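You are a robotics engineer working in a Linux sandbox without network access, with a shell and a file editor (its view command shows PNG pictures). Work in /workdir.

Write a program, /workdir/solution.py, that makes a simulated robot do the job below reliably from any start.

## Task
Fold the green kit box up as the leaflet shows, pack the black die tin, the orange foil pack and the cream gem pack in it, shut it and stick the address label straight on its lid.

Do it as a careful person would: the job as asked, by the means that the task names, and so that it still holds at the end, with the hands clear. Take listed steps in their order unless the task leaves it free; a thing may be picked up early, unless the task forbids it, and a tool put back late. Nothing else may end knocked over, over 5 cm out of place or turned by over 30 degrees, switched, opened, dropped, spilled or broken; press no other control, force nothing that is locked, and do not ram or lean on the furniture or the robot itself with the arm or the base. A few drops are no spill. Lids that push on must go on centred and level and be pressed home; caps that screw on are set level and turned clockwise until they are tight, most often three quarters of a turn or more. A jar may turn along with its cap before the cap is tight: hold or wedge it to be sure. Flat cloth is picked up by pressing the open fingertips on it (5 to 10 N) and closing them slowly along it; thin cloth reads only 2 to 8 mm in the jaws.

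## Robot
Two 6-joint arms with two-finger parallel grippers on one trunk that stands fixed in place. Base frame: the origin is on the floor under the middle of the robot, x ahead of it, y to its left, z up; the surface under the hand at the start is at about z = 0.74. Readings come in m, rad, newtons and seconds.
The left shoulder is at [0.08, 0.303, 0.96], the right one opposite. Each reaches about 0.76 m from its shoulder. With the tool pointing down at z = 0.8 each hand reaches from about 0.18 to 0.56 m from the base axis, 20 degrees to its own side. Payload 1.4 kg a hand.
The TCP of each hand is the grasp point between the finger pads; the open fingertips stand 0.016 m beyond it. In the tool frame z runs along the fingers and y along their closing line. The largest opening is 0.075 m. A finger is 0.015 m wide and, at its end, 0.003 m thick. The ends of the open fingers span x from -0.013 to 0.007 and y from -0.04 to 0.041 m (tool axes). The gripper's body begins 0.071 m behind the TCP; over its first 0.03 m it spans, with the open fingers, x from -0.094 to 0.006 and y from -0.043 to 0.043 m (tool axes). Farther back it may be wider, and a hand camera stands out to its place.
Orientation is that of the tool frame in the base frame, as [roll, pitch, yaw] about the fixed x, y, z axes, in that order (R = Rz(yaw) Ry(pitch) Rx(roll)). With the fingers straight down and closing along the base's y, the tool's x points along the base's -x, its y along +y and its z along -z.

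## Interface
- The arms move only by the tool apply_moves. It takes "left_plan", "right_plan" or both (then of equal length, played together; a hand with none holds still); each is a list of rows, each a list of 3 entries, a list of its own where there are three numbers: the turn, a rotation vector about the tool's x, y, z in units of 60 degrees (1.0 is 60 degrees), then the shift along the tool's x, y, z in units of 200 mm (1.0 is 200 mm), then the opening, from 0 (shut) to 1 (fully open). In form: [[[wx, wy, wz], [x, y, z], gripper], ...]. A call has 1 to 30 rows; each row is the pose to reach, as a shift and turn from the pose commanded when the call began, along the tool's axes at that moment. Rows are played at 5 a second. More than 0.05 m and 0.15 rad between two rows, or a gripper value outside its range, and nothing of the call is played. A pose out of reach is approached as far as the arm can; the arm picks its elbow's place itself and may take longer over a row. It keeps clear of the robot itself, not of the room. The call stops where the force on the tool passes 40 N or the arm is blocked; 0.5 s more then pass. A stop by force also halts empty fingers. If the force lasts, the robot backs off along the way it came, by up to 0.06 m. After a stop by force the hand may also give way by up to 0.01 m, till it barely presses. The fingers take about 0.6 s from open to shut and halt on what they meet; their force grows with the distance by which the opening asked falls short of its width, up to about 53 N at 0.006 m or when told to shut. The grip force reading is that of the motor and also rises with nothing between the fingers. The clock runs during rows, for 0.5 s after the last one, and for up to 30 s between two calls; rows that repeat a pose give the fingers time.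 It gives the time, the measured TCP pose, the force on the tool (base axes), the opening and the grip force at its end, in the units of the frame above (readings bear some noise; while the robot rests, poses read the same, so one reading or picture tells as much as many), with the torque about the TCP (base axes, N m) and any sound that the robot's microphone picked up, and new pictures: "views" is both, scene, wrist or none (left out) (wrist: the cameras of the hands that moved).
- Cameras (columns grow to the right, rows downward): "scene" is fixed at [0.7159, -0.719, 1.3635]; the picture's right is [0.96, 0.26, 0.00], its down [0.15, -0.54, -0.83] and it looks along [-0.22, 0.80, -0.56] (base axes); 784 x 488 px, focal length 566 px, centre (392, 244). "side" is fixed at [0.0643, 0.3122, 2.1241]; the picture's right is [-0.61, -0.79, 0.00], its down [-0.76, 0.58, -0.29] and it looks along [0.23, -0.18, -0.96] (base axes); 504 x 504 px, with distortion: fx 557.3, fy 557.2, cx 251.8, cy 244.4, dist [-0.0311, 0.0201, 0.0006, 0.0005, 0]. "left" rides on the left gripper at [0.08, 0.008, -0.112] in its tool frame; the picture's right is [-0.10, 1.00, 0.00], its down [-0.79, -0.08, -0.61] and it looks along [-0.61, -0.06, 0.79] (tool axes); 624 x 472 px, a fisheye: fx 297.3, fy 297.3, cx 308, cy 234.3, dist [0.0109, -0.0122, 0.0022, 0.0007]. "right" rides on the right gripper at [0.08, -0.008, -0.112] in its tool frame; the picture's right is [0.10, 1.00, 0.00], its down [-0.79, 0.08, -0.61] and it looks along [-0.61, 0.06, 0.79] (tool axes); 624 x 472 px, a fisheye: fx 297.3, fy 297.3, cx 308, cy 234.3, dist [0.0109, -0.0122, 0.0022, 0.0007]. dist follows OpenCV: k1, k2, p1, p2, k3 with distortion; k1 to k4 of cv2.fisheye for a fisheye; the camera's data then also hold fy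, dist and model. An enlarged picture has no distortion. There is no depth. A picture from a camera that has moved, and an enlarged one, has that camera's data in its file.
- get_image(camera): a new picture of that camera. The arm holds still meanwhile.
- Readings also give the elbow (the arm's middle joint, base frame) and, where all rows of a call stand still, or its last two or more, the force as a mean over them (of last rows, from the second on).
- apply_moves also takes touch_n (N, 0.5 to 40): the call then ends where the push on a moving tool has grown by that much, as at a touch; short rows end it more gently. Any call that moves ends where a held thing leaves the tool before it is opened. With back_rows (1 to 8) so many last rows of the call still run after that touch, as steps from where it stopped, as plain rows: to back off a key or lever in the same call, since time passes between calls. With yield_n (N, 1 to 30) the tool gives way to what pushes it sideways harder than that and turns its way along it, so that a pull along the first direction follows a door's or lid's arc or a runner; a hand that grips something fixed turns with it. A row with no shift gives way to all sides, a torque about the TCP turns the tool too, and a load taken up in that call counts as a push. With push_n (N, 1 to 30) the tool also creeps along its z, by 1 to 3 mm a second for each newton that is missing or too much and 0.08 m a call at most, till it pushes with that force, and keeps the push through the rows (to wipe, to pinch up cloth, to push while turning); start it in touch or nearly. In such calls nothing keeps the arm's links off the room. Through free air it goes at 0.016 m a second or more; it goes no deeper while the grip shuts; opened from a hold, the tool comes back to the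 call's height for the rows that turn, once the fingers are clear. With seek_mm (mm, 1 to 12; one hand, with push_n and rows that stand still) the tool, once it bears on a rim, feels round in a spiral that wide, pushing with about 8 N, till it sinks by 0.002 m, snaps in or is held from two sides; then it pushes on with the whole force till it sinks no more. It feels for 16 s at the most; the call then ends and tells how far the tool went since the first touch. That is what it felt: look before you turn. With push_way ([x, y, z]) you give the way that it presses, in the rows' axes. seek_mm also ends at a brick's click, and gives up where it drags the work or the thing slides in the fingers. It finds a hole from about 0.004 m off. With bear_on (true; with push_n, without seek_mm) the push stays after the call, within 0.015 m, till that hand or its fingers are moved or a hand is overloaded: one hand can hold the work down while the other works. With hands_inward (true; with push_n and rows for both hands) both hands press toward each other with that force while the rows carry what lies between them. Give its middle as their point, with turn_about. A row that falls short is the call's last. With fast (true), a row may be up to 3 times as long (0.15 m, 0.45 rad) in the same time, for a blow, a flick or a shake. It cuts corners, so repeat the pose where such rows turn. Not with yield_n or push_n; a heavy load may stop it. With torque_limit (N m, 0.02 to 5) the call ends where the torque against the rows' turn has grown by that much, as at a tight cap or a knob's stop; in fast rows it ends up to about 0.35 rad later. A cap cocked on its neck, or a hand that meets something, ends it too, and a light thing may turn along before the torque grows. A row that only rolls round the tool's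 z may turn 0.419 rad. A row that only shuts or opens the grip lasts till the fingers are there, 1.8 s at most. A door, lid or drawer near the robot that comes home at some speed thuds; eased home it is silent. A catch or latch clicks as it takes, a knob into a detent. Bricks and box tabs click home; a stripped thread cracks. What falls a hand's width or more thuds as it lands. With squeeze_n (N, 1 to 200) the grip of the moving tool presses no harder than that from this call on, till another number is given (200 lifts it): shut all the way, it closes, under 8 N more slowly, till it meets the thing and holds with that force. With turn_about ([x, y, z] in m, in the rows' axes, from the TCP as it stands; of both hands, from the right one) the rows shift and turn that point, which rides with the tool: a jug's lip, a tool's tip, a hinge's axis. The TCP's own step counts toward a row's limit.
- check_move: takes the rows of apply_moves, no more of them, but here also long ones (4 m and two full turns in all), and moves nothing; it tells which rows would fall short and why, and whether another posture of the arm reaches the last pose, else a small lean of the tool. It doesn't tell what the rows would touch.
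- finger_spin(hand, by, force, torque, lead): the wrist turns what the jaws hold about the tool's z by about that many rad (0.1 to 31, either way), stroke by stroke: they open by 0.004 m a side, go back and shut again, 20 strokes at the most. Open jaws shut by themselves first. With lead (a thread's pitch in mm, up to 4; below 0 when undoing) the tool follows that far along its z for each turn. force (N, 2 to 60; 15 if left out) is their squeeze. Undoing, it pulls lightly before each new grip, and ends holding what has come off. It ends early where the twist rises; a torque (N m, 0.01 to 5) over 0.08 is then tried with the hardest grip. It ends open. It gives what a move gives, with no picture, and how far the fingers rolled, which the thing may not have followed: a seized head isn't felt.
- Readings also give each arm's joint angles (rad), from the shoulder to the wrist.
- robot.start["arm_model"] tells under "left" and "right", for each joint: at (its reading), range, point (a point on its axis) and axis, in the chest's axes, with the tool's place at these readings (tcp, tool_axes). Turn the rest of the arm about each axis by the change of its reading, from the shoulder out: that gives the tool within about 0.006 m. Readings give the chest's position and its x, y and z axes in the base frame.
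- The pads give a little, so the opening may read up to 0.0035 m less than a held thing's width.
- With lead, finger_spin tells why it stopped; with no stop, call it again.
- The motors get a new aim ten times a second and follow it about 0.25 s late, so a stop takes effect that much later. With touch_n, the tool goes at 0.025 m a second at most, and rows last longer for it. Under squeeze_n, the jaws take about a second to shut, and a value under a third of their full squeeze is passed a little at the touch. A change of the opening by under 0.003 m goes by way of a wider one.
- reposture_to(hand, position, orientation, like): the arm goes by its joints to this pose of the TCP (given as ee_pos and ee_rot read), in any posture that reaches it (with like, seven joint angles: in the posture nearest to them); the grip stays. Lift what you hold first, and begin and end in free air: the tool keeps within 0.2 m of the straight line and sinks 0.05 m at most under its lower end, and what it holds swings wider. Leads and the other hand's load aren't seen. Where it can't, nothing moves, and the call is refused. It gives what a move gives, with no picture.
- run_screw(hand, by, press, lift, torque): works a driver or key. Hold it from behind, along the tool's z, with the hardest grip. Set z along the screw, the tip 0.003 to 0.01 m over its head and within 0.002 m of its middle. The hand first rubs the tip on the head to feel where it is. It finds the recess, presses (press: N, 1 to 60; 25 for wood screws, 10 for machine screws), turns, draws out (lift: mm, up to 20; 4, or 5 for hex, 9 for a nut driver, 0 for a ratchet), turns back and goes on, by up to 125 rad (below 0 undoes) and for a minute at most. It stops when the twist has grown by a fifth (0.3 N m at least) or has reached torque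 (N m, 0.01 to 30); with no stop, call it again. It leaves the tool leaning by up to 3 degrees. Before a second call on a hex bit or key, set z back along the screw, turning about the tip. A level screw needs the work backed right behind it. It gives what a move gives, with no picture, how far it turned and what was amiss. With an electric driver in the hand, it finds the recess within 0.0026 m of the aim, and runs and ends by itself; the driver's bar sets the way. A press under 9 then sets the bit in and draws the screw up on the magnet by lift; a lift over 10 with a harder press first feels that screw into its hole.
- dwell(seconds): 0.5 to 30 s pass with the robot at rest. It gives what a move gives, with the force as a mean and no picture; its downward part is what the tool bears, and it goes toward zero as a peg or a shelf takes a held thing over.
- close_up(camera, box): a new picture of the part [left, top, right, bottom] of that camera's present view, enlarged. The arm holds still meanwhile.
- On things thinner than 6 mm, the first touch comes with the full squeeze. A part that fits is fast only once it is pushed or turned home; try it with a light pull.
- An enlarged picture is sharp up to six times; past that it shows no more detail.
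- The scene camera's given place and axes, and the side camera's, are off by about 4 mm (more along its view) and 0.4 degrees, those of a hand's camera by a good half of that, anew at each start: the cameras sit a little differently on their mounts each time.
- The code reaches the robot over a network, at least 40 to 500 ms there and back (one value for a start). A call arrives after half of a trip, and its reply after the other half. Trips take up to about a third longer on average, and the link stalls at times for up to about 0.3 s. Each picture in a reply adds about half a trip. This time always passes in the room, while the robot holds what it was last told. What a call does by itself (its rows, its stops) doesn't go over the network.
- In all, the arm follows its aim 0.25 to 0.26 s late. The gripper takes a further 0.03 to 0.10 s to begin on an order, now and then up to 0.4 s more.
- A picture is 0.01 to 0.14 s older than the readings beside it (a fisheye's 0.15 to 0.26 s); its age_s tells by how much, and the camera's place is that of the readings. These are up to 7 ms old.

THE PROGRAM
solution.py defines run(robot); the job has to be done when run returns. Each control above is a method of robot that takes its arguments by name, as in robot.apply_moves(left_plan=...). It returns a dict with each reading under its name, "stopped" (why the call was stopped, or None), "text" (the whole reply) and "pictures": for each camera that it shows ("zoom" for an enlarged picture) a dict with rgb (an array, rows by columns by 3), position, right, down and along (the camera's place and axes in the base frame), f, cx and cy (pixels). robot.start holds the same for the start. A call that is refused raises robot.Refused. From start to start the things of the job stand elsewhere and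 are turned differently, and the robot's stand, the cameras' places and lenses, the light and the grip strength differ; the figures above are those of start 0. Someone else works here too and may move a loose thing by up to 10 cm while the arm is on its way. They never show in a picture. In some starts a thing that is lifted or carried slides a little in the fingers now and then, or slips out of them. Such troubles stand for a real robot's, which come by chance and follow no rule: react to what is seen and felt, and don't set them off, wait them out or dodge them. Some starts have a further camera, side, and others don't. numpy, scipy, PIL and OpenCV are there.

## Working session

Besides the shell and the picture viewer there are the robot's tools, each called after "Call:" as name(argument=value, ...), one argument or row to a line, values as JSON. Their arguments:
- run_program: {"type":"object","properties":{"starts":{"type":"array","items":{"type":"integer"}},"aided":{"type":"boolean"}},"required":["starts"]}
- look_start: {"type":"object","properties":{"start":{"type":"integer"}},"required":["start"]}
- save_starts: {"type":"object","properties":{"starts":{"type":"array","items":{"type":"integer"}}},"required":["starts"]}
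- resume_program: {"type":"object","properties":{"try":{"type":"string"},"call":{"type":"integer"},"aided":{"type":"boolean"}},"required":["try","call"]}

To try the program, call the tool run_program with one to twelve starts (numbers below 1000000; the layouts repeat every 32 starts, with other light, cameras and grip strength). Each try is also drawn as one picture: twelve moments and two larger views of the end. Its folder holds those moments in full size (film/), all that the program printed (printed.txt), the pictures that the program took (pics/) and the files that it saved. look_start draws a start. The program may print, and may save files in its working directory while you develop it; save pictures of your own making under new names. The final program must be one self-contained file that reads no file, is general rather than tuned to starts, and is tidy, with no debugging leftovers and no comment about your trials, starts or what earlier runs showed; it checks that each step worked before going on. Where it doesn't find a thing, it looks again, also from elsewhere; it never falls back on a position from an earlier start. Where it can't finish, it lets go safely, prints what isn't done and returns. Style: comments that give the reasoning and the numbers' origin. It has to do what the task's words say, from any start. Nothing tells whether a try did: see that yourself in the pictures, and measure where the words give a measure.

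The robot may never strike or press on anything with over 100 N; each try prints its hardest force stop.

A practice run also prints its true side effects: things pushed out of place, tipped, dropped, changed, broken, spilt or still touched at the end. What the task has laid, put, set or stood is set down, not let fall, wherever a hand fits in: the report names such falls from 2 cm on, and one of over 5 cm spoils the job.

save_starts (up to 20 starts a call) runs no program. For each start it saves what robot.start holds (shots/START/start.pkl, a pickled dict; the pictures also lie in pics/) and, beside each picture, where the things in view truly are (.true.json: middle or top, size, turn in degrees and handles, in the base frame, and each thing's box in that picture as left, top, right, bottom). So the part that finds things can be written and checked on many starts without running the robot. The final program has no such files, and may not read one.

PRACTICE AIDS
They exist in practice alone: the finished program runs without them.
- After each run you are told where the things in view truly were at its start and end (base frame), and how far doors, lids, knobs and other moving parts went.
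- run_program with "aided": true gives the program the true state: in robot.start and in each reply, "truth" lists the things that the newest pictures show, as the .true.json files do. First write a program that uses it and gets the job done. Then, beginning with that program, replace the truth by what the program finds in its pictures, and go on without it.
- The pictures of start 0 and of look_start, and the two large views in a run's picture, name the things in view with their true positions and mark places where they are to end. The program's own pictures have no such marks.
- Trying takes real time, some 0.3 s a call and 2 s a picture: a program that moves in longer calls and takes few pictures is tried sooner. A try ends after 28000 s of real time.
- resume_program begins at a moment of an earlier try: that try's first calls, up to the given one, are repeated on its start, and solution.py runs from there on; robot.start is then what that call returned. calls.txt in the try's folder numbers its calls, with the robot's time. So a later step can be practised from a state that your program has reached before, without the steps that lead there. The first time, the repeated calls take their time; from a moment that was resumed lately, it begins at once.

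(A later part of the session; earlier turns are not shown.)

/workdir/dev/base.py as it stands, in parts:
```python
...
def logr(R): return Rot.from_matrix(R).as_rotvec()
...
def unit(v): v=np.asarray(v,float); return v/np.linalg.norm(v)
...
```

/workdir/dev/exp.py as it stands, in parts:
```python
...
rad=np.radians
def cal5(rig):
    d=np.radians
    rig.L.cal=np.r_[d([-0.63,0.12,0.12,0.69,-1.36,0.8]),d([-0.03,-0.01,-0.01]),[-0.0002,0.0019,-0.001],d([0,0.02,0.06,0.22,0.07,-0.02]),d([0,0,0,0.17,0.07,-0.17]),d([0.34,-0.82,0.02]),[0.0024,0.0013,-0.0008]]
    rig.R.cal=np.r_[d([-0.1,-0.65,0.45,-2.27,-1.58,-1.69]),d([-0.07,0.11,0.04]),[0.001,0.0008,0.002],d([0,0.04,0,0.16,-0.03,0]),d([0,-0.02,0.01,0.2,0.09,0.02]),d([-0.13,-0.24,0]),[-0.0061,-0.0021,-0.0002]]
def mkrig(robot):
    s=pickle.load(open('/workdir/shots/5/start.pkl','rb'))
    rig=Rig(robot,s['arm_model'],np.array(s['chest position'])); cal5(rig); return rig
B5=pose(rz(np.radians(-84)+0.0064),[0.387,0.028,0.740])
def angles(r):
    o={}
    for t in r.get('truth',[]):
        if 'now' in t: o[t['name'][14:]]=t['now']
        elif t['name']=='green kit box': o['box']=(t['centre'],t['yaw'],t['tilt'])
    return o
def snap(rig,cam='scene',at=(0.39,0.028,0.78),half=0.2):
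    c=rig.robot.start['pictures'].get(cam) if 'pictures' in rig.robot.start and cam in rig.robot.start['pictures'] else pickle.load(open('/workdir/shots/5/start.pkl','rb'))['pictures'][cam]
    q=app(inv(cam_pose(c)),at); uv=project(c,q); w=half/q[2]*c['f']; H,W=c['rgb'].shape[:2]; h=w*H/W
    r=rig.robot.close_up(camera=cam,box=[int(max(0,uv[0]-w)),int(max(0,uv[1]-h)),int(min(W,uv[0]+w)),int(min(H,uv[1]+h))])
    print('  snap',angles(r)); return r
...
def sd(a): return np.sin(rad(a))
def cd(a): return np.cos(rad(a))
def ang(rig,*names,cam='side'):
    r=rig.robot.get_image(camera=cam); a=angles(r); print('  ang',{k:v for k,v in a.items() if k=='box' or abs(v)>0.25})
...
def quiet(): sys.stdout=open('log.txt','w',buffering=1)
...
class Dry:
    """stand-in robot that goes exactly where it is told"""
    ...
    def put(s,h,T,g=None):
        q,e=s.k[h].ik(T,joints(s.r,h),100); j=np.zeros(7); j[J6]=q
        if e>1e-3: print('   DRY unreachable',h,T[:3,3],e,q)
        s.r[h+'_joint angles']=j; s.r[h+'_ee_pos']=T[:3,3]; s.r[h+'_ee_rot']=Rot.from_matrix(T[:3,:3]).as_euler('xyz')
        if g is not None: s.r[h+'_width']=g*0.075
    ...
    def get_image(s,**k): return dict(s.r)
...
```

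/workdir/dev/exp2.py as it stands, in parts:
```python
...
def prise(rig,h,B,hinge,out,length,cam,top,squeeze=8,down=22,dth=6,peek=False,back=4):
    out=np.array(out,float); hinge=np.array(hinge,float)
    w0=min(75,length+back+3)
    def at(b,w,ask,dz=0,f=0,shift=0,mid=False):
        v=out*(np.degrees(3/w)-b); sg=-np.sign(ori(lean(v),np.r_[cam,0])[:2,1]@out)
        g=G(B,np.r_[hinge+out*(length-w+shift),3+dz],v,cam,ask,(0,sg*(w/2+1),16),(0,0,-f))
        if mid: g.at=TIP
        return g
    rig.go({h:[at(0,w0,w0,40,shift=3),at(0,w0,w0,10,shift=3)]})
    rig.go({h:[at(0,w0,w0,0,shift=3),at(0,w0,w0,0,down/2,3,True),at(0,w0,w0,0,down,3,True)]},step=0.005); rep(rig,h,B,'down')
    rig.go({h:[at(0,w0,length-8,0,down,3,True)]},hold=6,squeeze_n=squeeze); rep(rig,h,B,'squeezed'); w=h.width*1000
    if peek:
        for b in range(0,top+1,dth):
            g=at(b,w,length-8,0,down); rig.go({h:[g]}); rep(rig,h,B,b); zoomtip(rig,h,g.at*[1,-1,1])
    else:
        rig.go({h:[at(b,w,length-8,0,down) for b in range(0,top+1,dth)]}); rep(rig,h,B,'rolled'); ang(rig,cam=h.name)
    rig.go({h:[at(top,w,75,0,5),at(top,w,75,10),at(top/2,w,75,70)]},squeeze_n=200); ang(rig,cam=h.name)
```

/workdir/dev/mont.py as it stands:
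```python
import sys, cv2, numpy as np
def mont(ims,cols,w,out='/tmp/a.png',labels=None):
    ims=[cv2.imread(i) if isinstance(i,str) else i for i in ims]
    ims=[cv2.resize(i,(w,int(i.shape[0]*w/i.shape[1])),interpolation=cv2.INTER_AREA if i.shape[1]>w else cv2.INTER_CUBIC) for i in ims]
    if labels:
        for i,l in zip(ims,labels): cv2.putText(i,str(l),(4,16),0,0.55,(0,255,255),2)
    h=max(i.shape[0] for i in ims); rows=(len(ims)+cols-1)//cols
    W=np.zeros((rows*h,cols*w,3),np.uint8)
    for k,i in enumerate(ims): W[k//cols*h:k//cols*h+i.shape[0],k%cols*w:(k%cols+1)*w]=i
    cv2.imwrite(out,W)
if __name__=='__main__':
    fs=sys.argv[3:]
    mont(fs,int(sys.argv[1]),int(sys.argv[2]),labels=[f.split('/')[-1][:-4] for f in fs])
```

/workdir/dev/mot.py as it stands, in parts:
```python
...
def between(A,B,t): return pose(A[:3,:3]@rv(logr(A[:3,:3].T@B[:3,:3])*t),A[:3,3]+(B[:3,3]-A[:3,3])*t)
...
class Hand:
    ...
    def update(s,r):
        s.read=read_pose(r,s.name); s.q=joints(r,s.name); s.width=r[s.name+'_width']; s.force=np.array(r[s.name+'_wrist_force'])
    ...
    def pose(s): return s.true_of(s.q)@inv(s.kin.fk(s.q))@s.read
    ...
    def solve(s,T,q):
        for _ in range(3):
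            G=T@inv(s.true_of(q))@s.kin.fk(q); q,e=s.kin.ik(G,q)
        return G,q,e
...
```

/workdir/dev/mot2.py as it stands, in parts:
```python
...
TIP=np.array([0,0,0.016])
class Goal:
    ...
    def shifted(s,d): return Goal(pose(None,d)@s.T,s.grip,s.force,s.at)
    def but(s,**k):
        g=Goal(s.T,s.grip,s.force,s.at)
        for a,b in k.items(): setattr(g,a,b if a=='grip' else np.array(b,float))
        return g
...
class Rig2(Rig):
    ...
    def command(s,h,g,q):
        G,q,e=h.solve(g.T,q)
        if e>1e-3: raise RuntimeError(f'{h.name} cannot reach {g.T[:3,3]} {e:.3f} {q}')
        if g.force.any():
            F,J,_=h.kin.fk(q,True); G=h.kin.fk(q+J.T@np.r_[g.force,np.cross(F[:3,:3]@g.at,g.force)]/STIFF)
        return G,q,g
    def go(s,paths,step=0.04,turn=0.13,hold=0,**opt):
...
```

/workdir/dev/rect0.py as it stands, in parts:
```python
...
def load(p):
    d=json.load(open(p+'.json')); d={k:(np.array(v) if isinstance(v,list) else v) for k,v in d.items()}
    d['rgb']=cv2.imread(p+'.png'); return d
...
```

```bash
cd /workdir
mkdir -p ck; cat > dev/drv.py <<'E'
from exp import *
from mot2 import *
import copy
class Count:
    """counts the calls, as calls.txt does"""
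    def __init__(s,robot,n=0): s.robot=robot; s.n=n; s.start=robot.start; s.Refused=robot.Refused
    def __getattr__(s,k):
        f=getattr(s.robot,k)
        def g(**a): s.n+=1; return f(**a)
        return g
def mkrig(robot,ck=None):
    dry=isinstance(robot,Dry)
    if not dry: quiet()
    s=pickle.load(open('/workdir/shots/5/start.pkl','rb'))
    rig=Rig2(Count(robot),s['arm_model'],np.array(s['chest position'])); cal5(rig); rig.dry=dry; rig.B=B5; rig.ang={}
    if ck:
        d=pickle.load(open(ck,'rb')); rig.robot.n=d['n']; rig.B=d['B']; rig.ang=d['ang']
        for h in rig.hands:
            h.cmd,h.qc,h.grip,h.goal=d[h.name]
            if dry:
                j=np.zeros(7); j[J6]=h.qc; robot.r[h.name+'_joint angles']=j; robot.put(h.name,h.cmd,h.grip); h.update(robot.r)
    return rig
def checkpoint(rig,name):
    print('== checkpoint',name,'call',rig.robot.n,'t',rig.r['clock'])
    if not rig.dry: pickle.dump(dict(n=rig.robot.n,B=rig.B,ang=rig.ang,**{h.name:(h.cmd,h.qc,h.grip,h.goal) for h in rig.hands}),open(name+'.pkl','wb'))
def look(rig,cam='side',keep=False):
    r=rig.robot.get_image(camera=cam); a=angles(r); rig.ang.update(a)
    if 'box' in a and not keep:
        t=[t for t in r['truth'] if t['name']=='green kit box'][0]
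        rig.B=pose(rz(rad(a['box'][1]+0.37)),[*a['box'][0][:2],0.74])
    print('  ang',{k:v for k,v in a.items() if k=='box' or abs(v)>0.6}); return a
def where(h,B):
    return app(inv(B)@h.pose,h.goal.at if h.goal else TIP)*1000
def rep(rig,h,msg=''):
    if rig.dry: return
    B=rig.B; g=h.goal or Goal(h.pose); p=(app(inv(B)@g.T,g.at)*1000)
    print(msg,h.name[0],'goal',p.round(0),'err',(where(h,B)-p).round(1),'rot',np.degrees(B[:3,:3].T@logr(h.pose[:3,:3]@g.T[:3,:3].T)).round(1),'F',(B[:3,:3].T@h.force).round(0),'w',round(h.width*1000,1))
def view(rig,cam='scene',at=(0,0,30),half=0.17):
    if not rig.dry: snap(rig,cam,app(rig.B,np.array(at)/1000),half)
E
cat > dev/st.py <<'E'
from drv import *
NEAR=np.array([0,-1.]); X=np.array([1.,0])
def attitude(cam,lean):
    c=np.r_[unit(cam),0]; up=np.array([0,0,1.]); p=np.cross(up,c); l=np.r_[lean,0]
    return rv(-c*rad(l@p))@rv(p*rad(l@c))@np.array([c,np.cross(-up,c),-up]).T
def spot(B,p,lean=(0,0),cam=NEAR,width=0,point=(0,0,16),force=(0,0,0)):
    R=B[:3,:3]@attitude(cam,lean); at=np.array(point)/1000
    return Goal(pose(R,app(B,np.array(p)/1000)-R@at),width/75,B[:3,:3]@np.array(force,float),at)
def side(h): return 1 if h.name=='right' else -1
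def other(rig,h): return rig.L if h is rig.R else rig.R
def hand(rig,s): return rig.R if s>0 else rig.L
def aside(rig,h,x=200,y=-20,z=130): return spot(rig.B,(side(h)*x,y,z),(side(h)*10,0))
def rise(rig,h,z=110):
    g=h.goal or Goal(h.aim,h.grip); d=max(0,z/1000+0.74-app(g.T,TIP)[2])
    return g.but(force=(0,0,0)).shifted([0,0,d])
def travel(rig,h,g,z=110):
    """up, across, and to g"""
    d=max(0,z/1000+0.74-app(g.T,TIP)[2])
    return [rise(rig,h,z),g.shifted([0,0,d]),g]
def prise(rig,h,hinge,out,length,cam,top,pitch=0,squeeze=12,down=24,now=0,z=110):
    B=rig.B; out=np.array(out,float); hinge=np.array(hinge,float); cam=np.array(cam,float)
    sg=-np.sign(attitude(cam,(0,0))[:2,1]@out); w0=min(75,length+7)
    def at(b,w,ask,dz=0,f=0,shift=0):
        return spot(B,np.r_[hinge+out*(length-w+shift),3+dz],out*(np.degrees(3/w)-b)+cam*pitch,cam,ask,(min(pitch,6),sg*(w/2+1),16),(0,0,-f))
    def mid(g): return g.but(at=g.at*[1,0,1])
    rig.go({h:travel(rig,h,at(0,w0,w0,14,shift=3),z)})
    rig.go({h:[at(0,w0,w0,0,shift=3),mid(at(0,w0,w0,0,down/2,3)),mid(at(0,w0,w0,0,down,3))]},step=0.007)
    rig.go({h:[mid(at(0,w0,length-8,0,down,3))]},squeeze_n=squeeze); rep(rig,h,'squeezed'); w=length if rig.dry else h.width*1000
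    rig.go({h:[at(b,w,length-8,0,down) for b in np.linspace(0,top,int(top/6)+2)]}); rep(rig,h,'rolled')
    rig.go({h:[at(top,w,75,0,5),at(top,w,75,10),at(top/2,w,75,70)]},squeeze_n=200)
def holder(rig,h,p,f=0,l=42): return spot(rig.B,p,(side(h)*l,0),force=(0,0,-f))
def press(rig,h,p,f=25,z=110):
    rig.go({h:travel(rig,h,holder(rig,h,(*p,16)),z)})
    rig.go({h:[holder(rig,h,(*p,4)),holder(rig,h,(*p,3),f/2),holder(rig,h,(*p,2),f)]},step=0.006); rep(rig,h,'press')
def elastic(a): return np.minimum(a,10+0.42*(a-10))
CREASE=0.02   # N mm per degree of spring and mm of crease
def fold(rig,h,hinge,out,length,span,cam,to,leans,z=110,r1=None,peek=False):
    B=rig.B; out=np.array(out,float); hinge=np.r_[hinge,1.5]; r1=r1 or length-15
    def at(a,r,dz=0,push=1):
        e=np.r_[out*cd(a),sd(a)]; t=np.r_[-out*sd(a),cd(a)]
        l=[np.interp(a,[x[0] for x in leans],[x[1][k] for x in leans]) for k in (0,1)]
        return spot(B,hinge+e*r-t*np.interp(a,[0,40],[0,4])+[0,0,dz],l,cam,force=t*push*CREASE*span*elastic(a)/r)
    rig.go({h:travel(rig,h,at(0,length+10,15),z)})
    rig.go({h:[at(0,length+8,1),at(0,length-8,1)]},step=0.006); rep(rig,h,'under')
    arc=np.linspace(0,to,int(to/13)+1)[1:]; rr=lambda a: np.interp(a,[10,55],[length-9,r1])
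    if peek:
        for part in np.array_split(arc,3): rig.go({h:[at(a,rr(a)) for a in part]}); rep(rig,h,part[-1]); look(rig,h.name,True)
    else: rig.go({h:[at(a,rr(a)) for a in arc]}); rep(rig,h,'folded')
    rig.go({h:[at(a,r1,push=0) for a in np.linspace(to-15,65,4)]+[at(65,r1,55,0)]})
def back_ears(rig):
    for s in (1,-1):
        h=hand(rig,s)
        prise(rig,h,(s*95,90),(s,0),57.4,NEAR,36,pitch=15); look(rig)
        rig.go({h:[rise(rig,h),aside(rig,h)]})
    checkpoint(rig,'prised')
    for s in (1,-1):
        h=hand(rig,s); o=other(rig,h)
        press(rig,o,(-s*30,92))
        fold(rig,h,(s*95,90),(s,0),57.4,63,NEAR,155,[(0,(s*45,0)),(60,(s*35,0)),(120,(s*25,0))],peek=s>0)
        rig.go({h:[rise(rig,h),aside(rig,h)],o:[rise(rig,o),aside(rig,o)]}); look(rig)
def front_wall(rig):
    h=rig.L; o=rig.R
    prise(rig,h,(-40,-61.5),NEAR,69.4,-X,36); look(rig)
    press(rig,o,(55,25))
    fold(rig,h,(-40,-61.5),NEAR,69.4,190,-X,166,[(0,(-10,-35)),(60,(-20,-30)),(120,(-25,-20))],peek=True)
    rig.go({h:[rise(rig,h)],o:[rise(rig,o),aside(rig,o)]}); look(rig)
E
cat > solution.py <<'E'
import sys
sys.path.insert(0,'/workdir/dev')
from st import *
def run(robot):
    rig=mkrig(robot)
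    rig.go({h:[aside(rig,h)] for h in rig.hands})
    for s in (1,-1):
        h=hand(rig,s); prise(rig,h,(s*174,0),(s,0),67.2,NEAR,42); look(rig); rig.go({h:[rise(rig,h),aside(rig,h)]})
    back_ears(rig); checkpoint(rig,'ears')
    front_wall(rig); checkpoint(rig,'front'); view(rig)
if __name__=='__main__': run(Dry())
E
python solution.py 2>&1 | grep -v 'ang {}'
```

```text
Traceback (most recent call last):
  File "/workdir/solution.py", line 11, in <module>
    if __name__=='__main__': run(Dry())
                             ~~~^^^^^^^
  File "/workdir/solution.py", line 9, in run
    back_ears(rig); checkpoint(rig,'ears')
    ~~~~~~~~~^^^^^
  File "/workdir/dev/st.py", line 53, in back_ears
    prise(rig,h,(s*95,90),(s,0),57.4,NEAR,36,pitch=15); look(rig)
    ~~~~~^^^^^^^^^^^^^^^^^^^^^^^^^^^^^^^^^^^^^^^^^^^^^
  File "/workdir/dev/st.py", line 29, in prise
    rig.go({h:[at(b,w,length-8,0,down) for b in np.linspace(0,top,int(top/6)+2)]}); rep(rig,h,'rolled')
    ~~~~~~^^^^^^^^^^^^^^^^^^^^^^^^^^^^^^^^^^^^^^^^^^^^^^^^^^^^^^^^^^^^^^^^^^^^^^^^
  File "/workdir/dev/mot2.py", line 35, in go
    for j in range(1,k+1): part[h].append(s.command(h,cur[h][2].toward(nxt[h],j/k),part[h][-1][1]))
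                                          ~~~~~~~~~^^^^^^^^^^^^^^^^^^^^^^^^^^^^^^^^^^^^^^^^^^^^^^^
  File "/workdir/dev/mot2.py", line 21, in command
    if e>1e-3: raise RuntimeError(f'{h.name} cannot reach {g.T[:3,3]} {e:.3f} {q}')
               ^^^^^^^^^^^^^^^^^^^^^^^^^^^^^^^^^^^^^^^^^^^^^^^^^^^^^^^^^^^^^^^^^^^^
RuntimeError: right cannot reach [ 0.4904 -0.0718  0.7734] 0.013 [0.6515 1.5018 0.2557 1.4794 2.2194 0.5084]
```

```bash
cd /workdir; cat > /tmp/r.py <<'E'
import sys
sys.path.insert(0,'/workdir/dev')
from st import *
rig=mkrig(Dry())
print(rig.L.kin.lim.T, rig.R.kin.lim.T)
def ok(h,g):
    q=h.q
    for t in (0.25,.5,.75,1): G,q,e=h.solve(between(h.aim,g.T,t),q)
    return e<1e-3
for X0 in (0.35,0.385):
  for Y0 in (-0.08,0,0.08):
    B=pose(rz(-np.pi/2),[X0,Y0,0.74]); o=[]
    for hinge,pitch in (((95,90),0),((95,90),10),((95,90),20),((174,0),0),((174,0),10)):
        m=0
        for b in range(0,70,3):
            if not ok(rig.R,spot(B,(*hinge,3),(-b,-pitch),NEAR,60,(0,31,16))): break
            m=b
        o.append(m)
    print(X0,Y0,o)
E
python /tmp/r.py
```

```text
[[-2.5831 -1.5359  0.0349 -1.5359  0.0349 -2.0595]
 [ 3.0194  2.0595  3.0543  1.5359  3.1067  2.0595]] [[-2.5831 -1.5359  0.0349 -1.5359  0.0349 -2.0595]
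 [ 3.0194  2.0595  3.0543  1.5359  3.1067  2.0595]]
0.35 -0.08 [42, 54, 66, 66, 69]
0.35 0 [27, 39, 51, 54, 60]
0.35 0.08 [12, 24, 33, 42, 48]
0.385 -0.08 [33, 51, 63, 63, 69]
0.385 0 [18, 33, 45, 51, 60]
0.385 0.08 [0, 15, 27, 36, 45]
```

```bash
cd /workdir; cat dev/maps.py | head -40; python - <<'E'
import json,glob,numpy as np
for s in range(20):
    T={}
    for f in glob.glob(f'/workdir/shots/{s}/pics/*.true.json'):
        d=json.load(open(f)); d=d if isinstance(d,list) else d.get('things',d)
        for t in d: T[t['name']]=t
    g=lambda n:(T[n]['centre'][:2],T[n]['yaw']) if n in T else None
    print(s,g('green kit box'),g('kit goods board'),g('label feeder'))
E
```

```text
import sys; sys.path.insert(0,'/workdir/dev')
from base import *
from mont import mont
HALF=np.array([(10.5,-130.9),(95.8,-130.8),(127.9,-126.6),(152.6,-112.9),(152.5,-69),(168.4,-63.1),(241.2,-56),(241.2,55.3),(168.3,62.3),(152.4,69),(152.3,112.1),(127.3,125.7),(88,130.5),(123.5,152),(146.8,183.7),(146.8,221.8),(88.2,242.5),(82.2,292.1),(71.4,308.8),(0,312.1)])
O=np.vstack([HALF,HALF[::-1]*[-1,1]])/1000
ims=[]
for s in range(20):
    st=pickle.load(open(f'shots/{s}/start.pkl','rb')); c=st['pictures']['side']
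    xs=np.arange(0.95,0.05,-0.003); ys=np.arange(0.65,-0.65,-0.003); X,Y=np.meshgrid(xs,ys,indexing='ij')
    uv=project(c,app(inv(cam_pose(c)),np.stack([X,Y,0*X+0.74],-1))).astype(np.float32)
    im=cv2.remap(c['rgb'][...,::-1].copy(),uv[...,0],uv[...,1],cv2.INTER_LINEAR)
    im=np.clip(im*(130/np.median(im[im>0])),0,255).astype(np.uint8)
    px=lambda p: np.c_[(0.65-p[:,1])/0.003,(0.95-p[:,0])/0.003].astype(np.int32)
    for x in np.arange(0.2,0.95,0.1): cv2.line(im,(0,int((0.95-x)/0.003)),(12,int((0.95-x)/0.003)),(0,255,255),1)
    cv2.polylines(im,[px(np.c_[0.36+O[:,1],-O[:,0]])],True,(255,0,255),1)
    ims.append(im)
mont(ims,4,434,labels=range(20))
0 ([0.503, 0.025], 60.0) ([0.446, 0.447], -100.0) ([0.537, -0.294], -83.0)
1 ([0.524, 0.028], 134.0) ([0.422, 0.463], -104.0) ([0.448, -0.304], -96.0)
2 ([0.405, -0.104], -62.0) None None
3 ([0.371, -0.043], -143.0) ([0.378, 0.305], -77.0) None
4 ([0.495, -0.141], 95.0) ([0.432, 0.344], 25.0) None
5 ([0.387, 0.028], -84.0) ([0.411, 0.351], -87.0) ([0.485, -0.394], -86.0)
6 ([0.487, -0.039], 73.0) ([0.374, 0.364], -112.0) ([0.372, -0.438], -112.0)
7 ([0.427, 0.077], -115.0) ([0.482, 0.47], 5.0) None
8 ([0.382, -0.088], -123.0) ([0.435, 0.324], -3.0) None
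9 ([0.337, 0.019], -55.0) ([0.325, 0.429], 2.0) None
10 ([0.326, 0.125], -107.0) ([0.379, 0.48], 61.0) None
11 ([0.393, -0.132], 40.0) None None
12 ([0.442, 0.122], -112.0) ([0.431, 0.437], -65.0) ([0.49, -0.345], -87.0)
13 ([0.301, 0.021], -123.0) ([0.343, 0.438], 77.0) ([0.393, -0.322], -76.0)
14 ([0.446, 0.078], -173.0) ([0.378, 0.389], 80.0) None
15 ([0.469, -0.025], -128.0) ([0.505, 0.379], 103.0) ([0.529, -0.386], -112.0)
16 ([0.45, 0.116], 163.0) ([0.388, 0.548], 53.0) None
17 ([0.374, 0.056], -97.0) None None
18 ([0.41, 0.061], -141.0) ([0.394, 0.421], -151.0) ([0.414, -0.313], -58.0)
19 ([0.403, -0.083], -126.0) None None
```

```bash
cd /workdir; sed -i 's/NEAR,36,pitch=15/NEAR,36,pitch=25/' dev/st.py; python solution.py 2>&1 | grep -v 'ang {}' | tail
```

```text
== checkpoint prised call 29 t 0.0
    gap -4 [1, 1]
    gap 7 [1, 1]
    gap 0 [1, 1]
    gap 11 [1, 1]
== checkpoint ears call 50 t 0.0
== checkpoint front call 69 t 0.0
```

```bash
cd /workdir; sed -i 's/press(rig,o,(-s\*30,92))/press(rig,o,(-s*42,92))/' dev/st.py; python solution.py 2>&1 | grep -v 'ang {}' | tail
```

```text
== checkpoint prised call 29 t 0.0
    gap 7 [1, 1]
    gap 9 [1, 1]
== checkpoint ears call 50 t 0.0
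== checkpoint front call 69 t 0.0
```

Call:
run_program(
  starts=[5],
  aided=true,
)

```text
start 5: the program ran to its end; ended at 154 s after 70 calls; force stops 0; side effects: none; picture: runs/027_start5/film.png
truly, at the start (base frame, m): green kit box middle [0.387, 0.028, 0.741], turned -84.0 degrees; black die tin middle [0.506, 0.355, 0.757], turned -84.0 degrees; green kit box inside top [0.391, 0.028, 0.743], turned -84.0 degrees; orange foil pack middle [0.411, 0.351, 0.758], turned -87.0 degrees; cream gem pack middle [0.321, 0.347, 0.757], turned -91.0 degrees; address label middle [0.447, -0.397, 0.815], turned -86.0 degrees; label feeder middle [0.485, -0.394, 0.777], turned -86.0 degrees; green kit box left inner wall middle [0.365, 0.235, 0.741], turned to 0.0 degrees (shut 90.0, open 0.0); green kit box left wall top middle [0.369, 0.198, 0.741], turned to 0.0 degrees (shut 90.0, open 0.0); green kit box left outer wall middle [0.373, 0.16, 0.741], turned to 0.0 degrees (shut 90.0, open 0.0); green kit box left front ear middle [0.28, 0.14, 0.741], turned to -0.0 degrees (shut 90.0, open 0.0); kit goods board middle [0.411, 0.351, 0.744], turned -87.0 degrees; green kit box left back ear middle [0.469, 0.16, 0.741], turned to 0.0 degrees (shut 90.0, open 0.0); green kit box right inner wall middle [0.409, -0.179, 0.741], turned to 0.0 degrees (shut 90.0, open 0.0); green kit box front wall middle [0.292, 0.018, 0.741], turned to 0.0 degrees (shut 90.0, open 0.0); green kit box right wall top middle [0.405, -0.142, 0.741], turned to 0.0 degrees (shut 90.0, open 0.0)
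truly, at the end (base frame, m): green kit box middle [0.387, 0.026, 0.742], turned -84.0 degrees; black die tin middle [0.506, 0.356, 0.757], turned -84.0 degrees; green kit box inside top [0.391, 0.027, 0.743], turned -84.0 degrees; orange foil pack middle [0.411, 0.351, 0.758], turned -87.0 degrees; cream gem pack middle [0.321, 0.347, 0.757], turned -91.0 degrees; address label middle [0.447, -0.397, 0.815], turned -86.0 degrees; green kit box front wall middle [0.292, 0.016, 0.746], turned to 7.5 degrees (shut 90.0, open 0.0); green kit box right inner wall middle [0.408, -0.18, 0.75], turned to 14.3 degrees (shut 90.0, open 0.0); green kit box left front ear middle [0.28, 0.138, 0.746], turned to 0.1 degrees (shut 90.0, open 0.0); green kit box right wall top middle [0.405, -0.144, 0.742], turned to -0.7 degrees (shut 90.0, open 0.0); green kit box right outer wall middle [0.401, -0.106, 0.742], turned to 0.1 degrees (shut 90.0, open 0.0); green kit box left outer wall middle [0.373, 0.159, 0.742], turned to 0.1 degrees (shut 90.0, open 0.0); green kit box right front ear middle [0.306, -0.105, 0.746], turned to 0.0 degrees (shut 90.0, open 0.0); green kit box right back ear middle [0.492, -0.071, 0.766], turned to 61.4 degrees (shut 90.0, open 0.0); green kit box left wall top middle [0.369, 0.196, 0.742], turned to -0.6 degrees (shut 90.0, open 0.0); green kit box left back ear middle [0.47, 0.137, 0.768], turned to 77.5 degrees (shut 90.0, open 0.0)
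truly, parts that move: green kit box left inner wall turns from 90 (shut) to 0 (open) degrees: 0 at the start, 0 to 40.4 on the way, 15.8 at the end; green kit box left wall top turns from 90 (shut) to 0 (open) degrees: 0 at the start, -0.6 to 0.9 on the way, -0.6 at the end; green kit box left outer wall turns from 90 (shut) to 0 (open) degrees: 0 at the start, -0.1 to 0.2 on the way, 0.1 at the end; green kit box left front ear turns from 90 (shut) to 0 (open) degrees: -0 at the start, -0 to 0.1 on the way, 0.1 at the end; green kit box left back ear turns from 90 (shut) to 0 (open) degrees: 0 at the start, 0 to 150.9 on the way, 77.5 at the end; green kit box right inner wall turns from 90 (shut) to 0 (open) degrees: 0 at the start, 0 to 39.5 on the way, 14.3 at the end; green kit box front wall turns from 90 (shut) to 0 (open) degrees: 0 at the start, 0 to 7.5 on the way, 7.5 at the end; green kit box right wall top turns from 90 (shut) to 0 (open) degrees: 0 at the start, -0.7 to 2.1 on the way, -0.7 at the end
```

```bash
cd /workdir; d=$(ls -d runs/*|tail -1); cat $d/log.txt
```

```text
squeezed r goal [208.   0.   1.] err [ 0.6  0.1 -2.5] rot [ 0.2 -0.3  0.2] F [ 0.  3. 19.] w 67.6
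rolled r goal [174.   0.   3.] err [-2.1  0.5 -4.4] rot [ 0.2  0.8 -0.2] F [ 3. -1. 18.] w 63.5
  ang {'box': ([0.387, 0.026, 0.742], -84.0, 0), 'right inner wall': 14.4, 'right wall top': -0.7}
squeezed l goal [-208.   -0.    1.] err [-2.8  0.1 -0.9] rot [ 0.   0.4 -0. ] F [-1. -1. 22.] w 65.8
rolled l goal [-175.   -0.    3.] err [ 1.9  0.7 -2.4] rot [ 0.4 -1.1  0.3] F [-2. -0. 18.] w 63.3
  ang {'box': ([0.386, 0.028, 0.742], -84.0, 0), 'left inner wall': 15.8, 'right inner wall': 14.4, 'right wall top': -0.7}
squeezed r goal [124.  90.   1.] err [ 1.9 -6.4 -3.7] rot [-1.  -0.2 -0.1] F [ 1. -1. 23.] w 55.2
rolled r goal [97. 90.  3.] err [-0.7 -5.4 -4.3] rot [-1.1  0.7 -0.5] F [ 1. -3. 22.] w 53.8
  ang {'box': ([0.387, 0.026, 0.742], -84.0, 0), 'right back ear': 12.2, 'left inner wall': 15.8, 'right wall top': -0.7, 'right inner wall': 14.4}
squeezed l goal [-124.   90.    1.] err [-2.9 -5.8 -2.6] rot [-1.4  0.5 -0.1] F [-1. -2. 23.] w 55.9
rolled l goal [-96.  90.   3.] err [-0.1 -3.1 -2.7] rot [-0.5 -0.6  0.2] F [-1. -2. 21.] w 54.1
  ang {'box': ([0.387, 0.028, 0.742], -84.0, 0), 'left back ear': 12.1, 'right inner wall': 14.3, 'right wall top': -0.7, 'left inner wall': 15.8}
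== checkpoint prised call 29 t 72.9
press l goal [-42.  92.   2.] err [-3.4 -2.2 -3.1] rot [-0.5  0.9 -0.1] F [-3. -0. 25.] w 0.0
under r goal [124.  84.  23.] err [ 1.8  0.5 -0.2] rot [-0.  -0.4  0.1] F [-0. -2.  2.] w 0.0
56.36363636363637 r goal [122.  90.  35.] err [ 2.1 -0.6 -0.9] rot [ 0.2  0.1 -0. ] F [2. 1. 0.] w 0.0
  ang {'box': ([0.387, 0.028, 0.742], -84.0, 0), 'right back ear': 52.9, 'left back ear': 12.1, 'right wall top': -0.7, 'right inner wall': 14.3}
112.72727272727273 r goal [82. 90. 42.] err [0.1 0.6 0.7] rot [0.2 0.4 0. ] F [ 2. -2.  0.] w 0.0
  ang {'box': ([0.387, 0.028, 0.742], -84.0, 0), 'right back ear': 107.1, 'left back ear': 12.1, 'right wall top': -0.7}
    gap 7 [1, 1]
155.0 r goal [58. 90. 23.] err [ 0.1 -0.   1.4] rot [0.  0.3 0.1] F [ 3. -7.  2.] w 0.0
  ang {'box': ([0.387, 0.028, 0.742], -84.0, 0), 'right back ear': 147.8, 'left back ear': 12.1, 'right wall top': -0.7}
  ang {'box': ([0.386, 0.029, 0.742], -84.0, 0), 'right inner wall': 14.3, 'left inner wall': 15.8, 'right wall top': -0.7, 'left back ear': 12.1, 'right back ear': 78.7}
press r goal [42. 92.  2.] err [ 4.5 -3.1 -4.3] rot [-0.6 -1.4 -0.1] F [ 0. -4. 25.] w 0.0
under l goal [-144.   90.    2.] err [-2.   1.   0.1] rot [-0.   0.3  0.1] F [-4. -1.  4.] w 0.0
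    gap 9 [1, 1]
folded l goal [-58.  90.  23.] err [-1.1  1.   0.8] rot [ 0.3 -0.1 -0. ] F [-2. -7.  2.] w 0.0
  ang {'box': ([0.386, 0.028, 0.742], -84.0, 0), 'left inner wall': 15.8, 'right inner wall': 14.3, 'right wall top': -0.7, 'left back ear': 77.7, 'right back ear': 61.4}
== checkpoint ears call 50 t 113.3
squeezed l goal [-40. -97.   1.] err [-1.3 -2.  -1.4] rot [-0.5  0.2  0.6] F [-0. -3. 20.] w 69.2
rolled l goal [-40. -62.   3.] err [-0.5  2.8 -4.3] rot [ 0.7  0.  -0.3] F [-1. -3. 15.] w 60.7
  ang {'box': ([0.387, 0.028, 0.742], -84.0, 0), 'front wall': 7.5, 'right inner wall': 14.3, 'right wall top': -0.7, 'right back ear': 61.6, 'left back ear': 77.6}
press r goal [55. 25.  2.] err [ 4.3  0.2 -3.6] rot [ 0.2 -0.7  0.1] F [ 4. -1. 25.] w 0.0
    ["left hand out of reach, approached as far as the arm can: row 10 (row 10: the arm would meet the robot's body; short by 0.019 m and 0.0 rad)"]
    ["left hand out of reach, approached as far as the arm can: row 1 (row 1: the arm would meet the robot's body; short by 0.006 m and 0.0 rad)"]
under l goal [ -42. -142.   67.] err [0. 0. 0.] rot [0. 0. 0.] F [-0.  0.  2.] w 0.0
    ["left hand out of reach, approached as far as the arm can: row 1 (row 1: the arm would meet the robot's body; short by 0.028 m and 0.017 rad)"]
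55.333333333333336 l goal [ -42. -142.   67.] err [0. 0. 0.] rot [0. 0. 0.] F [-1.  0.  1.] w 0.0
  ang {'box': ([0.387, 0.028, 0.741], -84.0, 0), 'right back ear': 49.7, 'front wall': 7.5, 'right wall top': -0.7, 'right inner wall': 14.3}
110.66666666666667 l goal [-40. -46.  54.] err [0.4 9.4 4.9] rot [ 2.6 -0.2  0.6] F [-3. -2.  0.] w 0.0
  ang {'box': ([0.387, 0.028, 0.741], -84.0, 0), 'right back ear': 49.7, 'front wall': 7.5, 'right wall top': -0.7, 'right inner wall': 14.3}
166.0 l goal [-40. -10.  19.] err [-6.7 -0.2 -2.9] rot [-0.5  1.2  0.5] F [-2. -2.  1.] w 0.0
  ang {'box': ([0.387, 0.028, 0.741], -84.0, 0), 'right back ear': 49.6, 'front wall': 7.5, 'right wall top': -0.7, 'left back ear': 77.6}
  ang {'box': ([0.387, 0.026, 0.742], -84.0, 0), 'front wall': 7.5, 'right inner wall': 14.3, 'right wall top': -0.7, 'right back ear': 61.4, 'left back ear': 77.5}
== checkpoint front call 69 t 152.4
  snap {'box': ([0.387, 0.026, 0.742], -84.0, 0), 'front wall': 7.5, 'right inner wall': 14.3, 'left front ear': 0.1, 'right wall top': -0.7, 'right outer wall': 0.1, 'left outer wall': 0.1, 'right front ear': 0.0, 'right back ear': 61.4, 'left wall top': -0.6, 'left back ear': 77.5}
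```

```bash
cd /workdir
cat >> dev/drv.py <<'E'
def check(rig,paths,show=False):
    plan={}
    for h,p in paths.items():
        q=h.qc; rows=[]
        for g in p:
            try: G,q,_=rig.command(h,g,q)
            except RuntimeError: return 'ik'
            D=inv(h.cmd)@G; rows.append([(logr(D[:3,:3])/rad(60)).tolist(),(D[:3,3]/0.2).tolist(),float(g.grip)])
        plan[h.name+'_plan']=rows
    r=rig.robot.check_move(**plan)
    if show: print(r.keys(),r['text'])
    return r['text']
E
cat > solution.py <<'E'
import sys,re
sys.path.insert(0,'/workdir/dev')
from st import *
def run(robot):
    rig=mkrig(robot); h=rig.L
    rig.go({h:[spot(rig.B,(-40,-90,150),(0,0),-X)]})
    first=0
    for X0 in (0.33,0.36,0.39):
      for Y0 in (-0.08,0.05):
        B=pose(rz(-np.pi/2),[X0,Y0,0.74]); o=[]
        for pitch in (0,30):
            m=None
            for l in (-10,0,8,16,24,32):
                t=check(rig,{h:[spot(B,(-40,-90,100),(0,0),-X),spot(B,(-40,-140,2),(-pitch,-l),-X)]},first<1); first+=1
                if 'short' in t or t=='ik': break
                m=l
            o.append((m,t[:130] if m!=32 else ''))
        print(X0,Y0,o)
E
```

```text
(no output)
```

Call:
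run_program(
  starts=[5],
  aided=true,
)

```text
start 5: the program ran to its end; ended at 22 s after 41 calls; force stops 0; side effects: none; picture: runs/028_start5/film.png
truly, at the start (base frame, m): green kit box middle [0.387, 0.028, 0.741], turned -84.0 degrees; black die tin middle [0.506, 0.355, 0.757], turned -84.0 degrees; green kit box inside top [0.391, 0.028, 0.743], turned -84.0 degrees; orange foil pack middle [0.411, 0.351, 0.758], turned -87.0 degrees; cream gem pack middle [0.321, 0.347, 0.757], turned -91.0 degrees; address label middle [0.447, -0.397, 0.815], turned -86.0 degrees; label feeder middle [0.485, -0.394, 0.777], turned -86.0 degrees; green kit box left inner wall middle [0.365, 0.235, 0.741], turned to 0.0 degrees (shut 90.0, open 0.0); green kit box left wall top middle [0.369, 0.198, 0.741], turned to 0.0 degrees (shut 90.0, open 0.0); green kit box left outer wall middle [0.373, 0.16, 0.741], turned to 0.0 degrees (shut 90.0, open 0.0); green kit box left front ear middle [0.28, 0.14, 0.741], turned to -0.0 degrees (shut 90.0, open 0.0); kit goods board middle [0.411, 0.351, 0.744], turned -87.0 degrees; green kit box left back ear middle [0.469, 0.16, 0.741], turned to 0.0 degrees (shut 90.0, open 0.0); green kit box right inner wall middle [0.409, -0.179, 0.741], turned to 0.0 degrees (shut 90.0, open 0.0); green kit box front wall middle [0.292, 0.018, 0.741], turned to 0.0 degrees (shut 90.0, open 0.0); green kit box right wall top middle [0.405, -0.142, 0.741], turned to 0.0 degrees (shut 90.0, open 0.0)
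truly, at the end (base frame, m): green kit box middle [0.387, 0.028, 0.741], turned -84.0 degrees; black die tin middle [0.506, 0.355, 0.757], turned -84.0 degrees; green kit box inside top [0.391, 0.028, 0.743], turned -84.0 degrees; orange foil pack middle [0.411, 0.351, 0.758], turned -87.0 degrees; cream gem pack middle [0.321, 0.347, 0.757], turned -91.0 degrees; address label middle [0.447, -0.397, 0.815], turned -86.0 degrees; green kit box front wall middle [0.292, 0.018, 0.741], turned to 0.0 degrees (shut 90.0, open 0.0); green kit box left front ear middle [0.28, 0.14, 0.741], turned to -0.0 degrees (shut 90.0, open 0.0); green kit box left outer wall middle [0.373, 0.16, 0.741], turned to 0.0 degrees (shut 90.0, open 0.0); green kit box left wall top middle [0.369, 0.198, 0.741], turned to 0.0 degrees (shut 90.0, open 0.0); green kit box right front ear middle [0.306, -0.104, 0.741], turned to -0.0 degrees (shut 90.0, open 0.0); green kit box back wall middle [0.483, 0.038, 0.741], turned to -0.0 degrees (shut 90.0, open 0.0); green kit box left inner wall middle [0.365, 0.235, 0.741], turned to 0.0 degrees (shut 90.0, open 0.0); green kit box right outer wall middle [0.401, -0.104, 0.741], turned to 0.0 degrees (shut 90.0, open 0.0); green kit box left back ear middle [0.469, 0.16, 0.741], turned to 0.0 degrees (shut 90.0, open 0.0); label feeder middle [0.485, -0.394, 0.777], turned -86.0 degrees
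truly, parts that move: green kit box left inner wall turns from 90 (shut) to 0 (open) degrees: 0 at the start, 0 to 0 on the way, 0 at the end; green kit box left wall top turns from 90 (shut) to 0 (open) degrees: 0 at the start, 0 to 0 on the way, 0 at the end; green kit box left outer wall turns from 90 (shut) to 0 (open) degrees: 0 at the start, 0 to 0 on the way, 0 at the end; green kit box left front ear turns from 90 (shut) to 0 (open) degrees: -0 at the start, -0 to -0 on the way, -0 at the end; green kit box left back ear turns from 90 (shut) to 0 (open) degrees: 0 at the start, 0 to 0 on the way, 0 at the end; green kit box right inner wall turns from 90 (shut) to 0 (open) degrees: 0 at the start, 0 to 0 on the way, 0 at the end; green kit box front wall turns from 90 (shut) to 0 (open) degrees: 0 at the start, 0 to 0 on the way, 0 at the end; green kit box right wall top turns from 90 (shut) to 0 (open) degrees: 0 at the start, 0 to 0 on the way, 0 at the end
```

```bash
cd /workdir; d=$(ls -d runs/*|tail -1); cat $d/log.txt
```

```text
dict_keys(['stopped', 'text', 'left hand would fall short', 'truth', 'pictures']) left hand would fall short: row 2 (row 2: the arm would meet the robot's body; short by 0.018 m and 0.035 rad; no clear posture reaches the last pose from here; it does with the tool turned by [0.0, 0.262, 0.0] rad about the base axes)
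0.33 -0.08 [(None, "left hand would fall short: row 2 (row 2: the arm would meet the robot's body; short by 0.018 m and 0.035 rad; no clear posture re"), (-10, "left hand would fall short: row 2 (row 2: the arm would meet the robot's body; short by 0.028 m and 0.14 rad; no clear posture rea")]
0.33 0.05 [(None, "left hand would fall short: row 2 (row 2: the arm would meet the robot's body; short by 0.014 m and 0.017 rad; no clear posture re"), (-10, "left hand would fall short: row 2 (row 2: the arm would meet the robot's body; short by 0.024 m and 0.122 rad; no clear posture re")]
0.36 -0.08 [(0, "left hand would fall short: row 2 (row 2: the arm would meet the robot's body; short by 0.009 m and 0.017 rad; no clear posture re"), (0, "left hand would fall short: row 2 (row 2: the arm would meet the robot's body; short by 0.007 m and 0.035 rad; no clear posture re")]
0.36 0.05 [(0, "left hand would fall short: row 2 (row 2: the arm would meet the robot's body; short by 0.006 m and 0.0 rad; no clear posture reac"), (0, "left hand would fall short: row 2 (row 2: the arm would meet the robot's body; short by 0.006 m and 0.035 rad; no clear posture re")]
0.39 -0.08 [(24, "left hand would fall short: row 2 (row 2: the arm would meet the robot's body; short by 0.014 m and 0.07 rad; no clear posture rea"), (16, "left hand would fall short: row 2 (row 2: the arm would meet the robot's body; short by 0.011 m and 0.07 rad; no clear posture rea")]
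0.39 0.05 [(24, "left hand would fall short: row 2 (row 2: the arm would meet the robot's body; short by 0.012 m and 0.052 rad; no clear posture re"), (16, "left hand would fall short: row 2 (row 2: the arm would meet the robot's body; short by 0.009 m and 0.052 rad; no clear posture re")]
```

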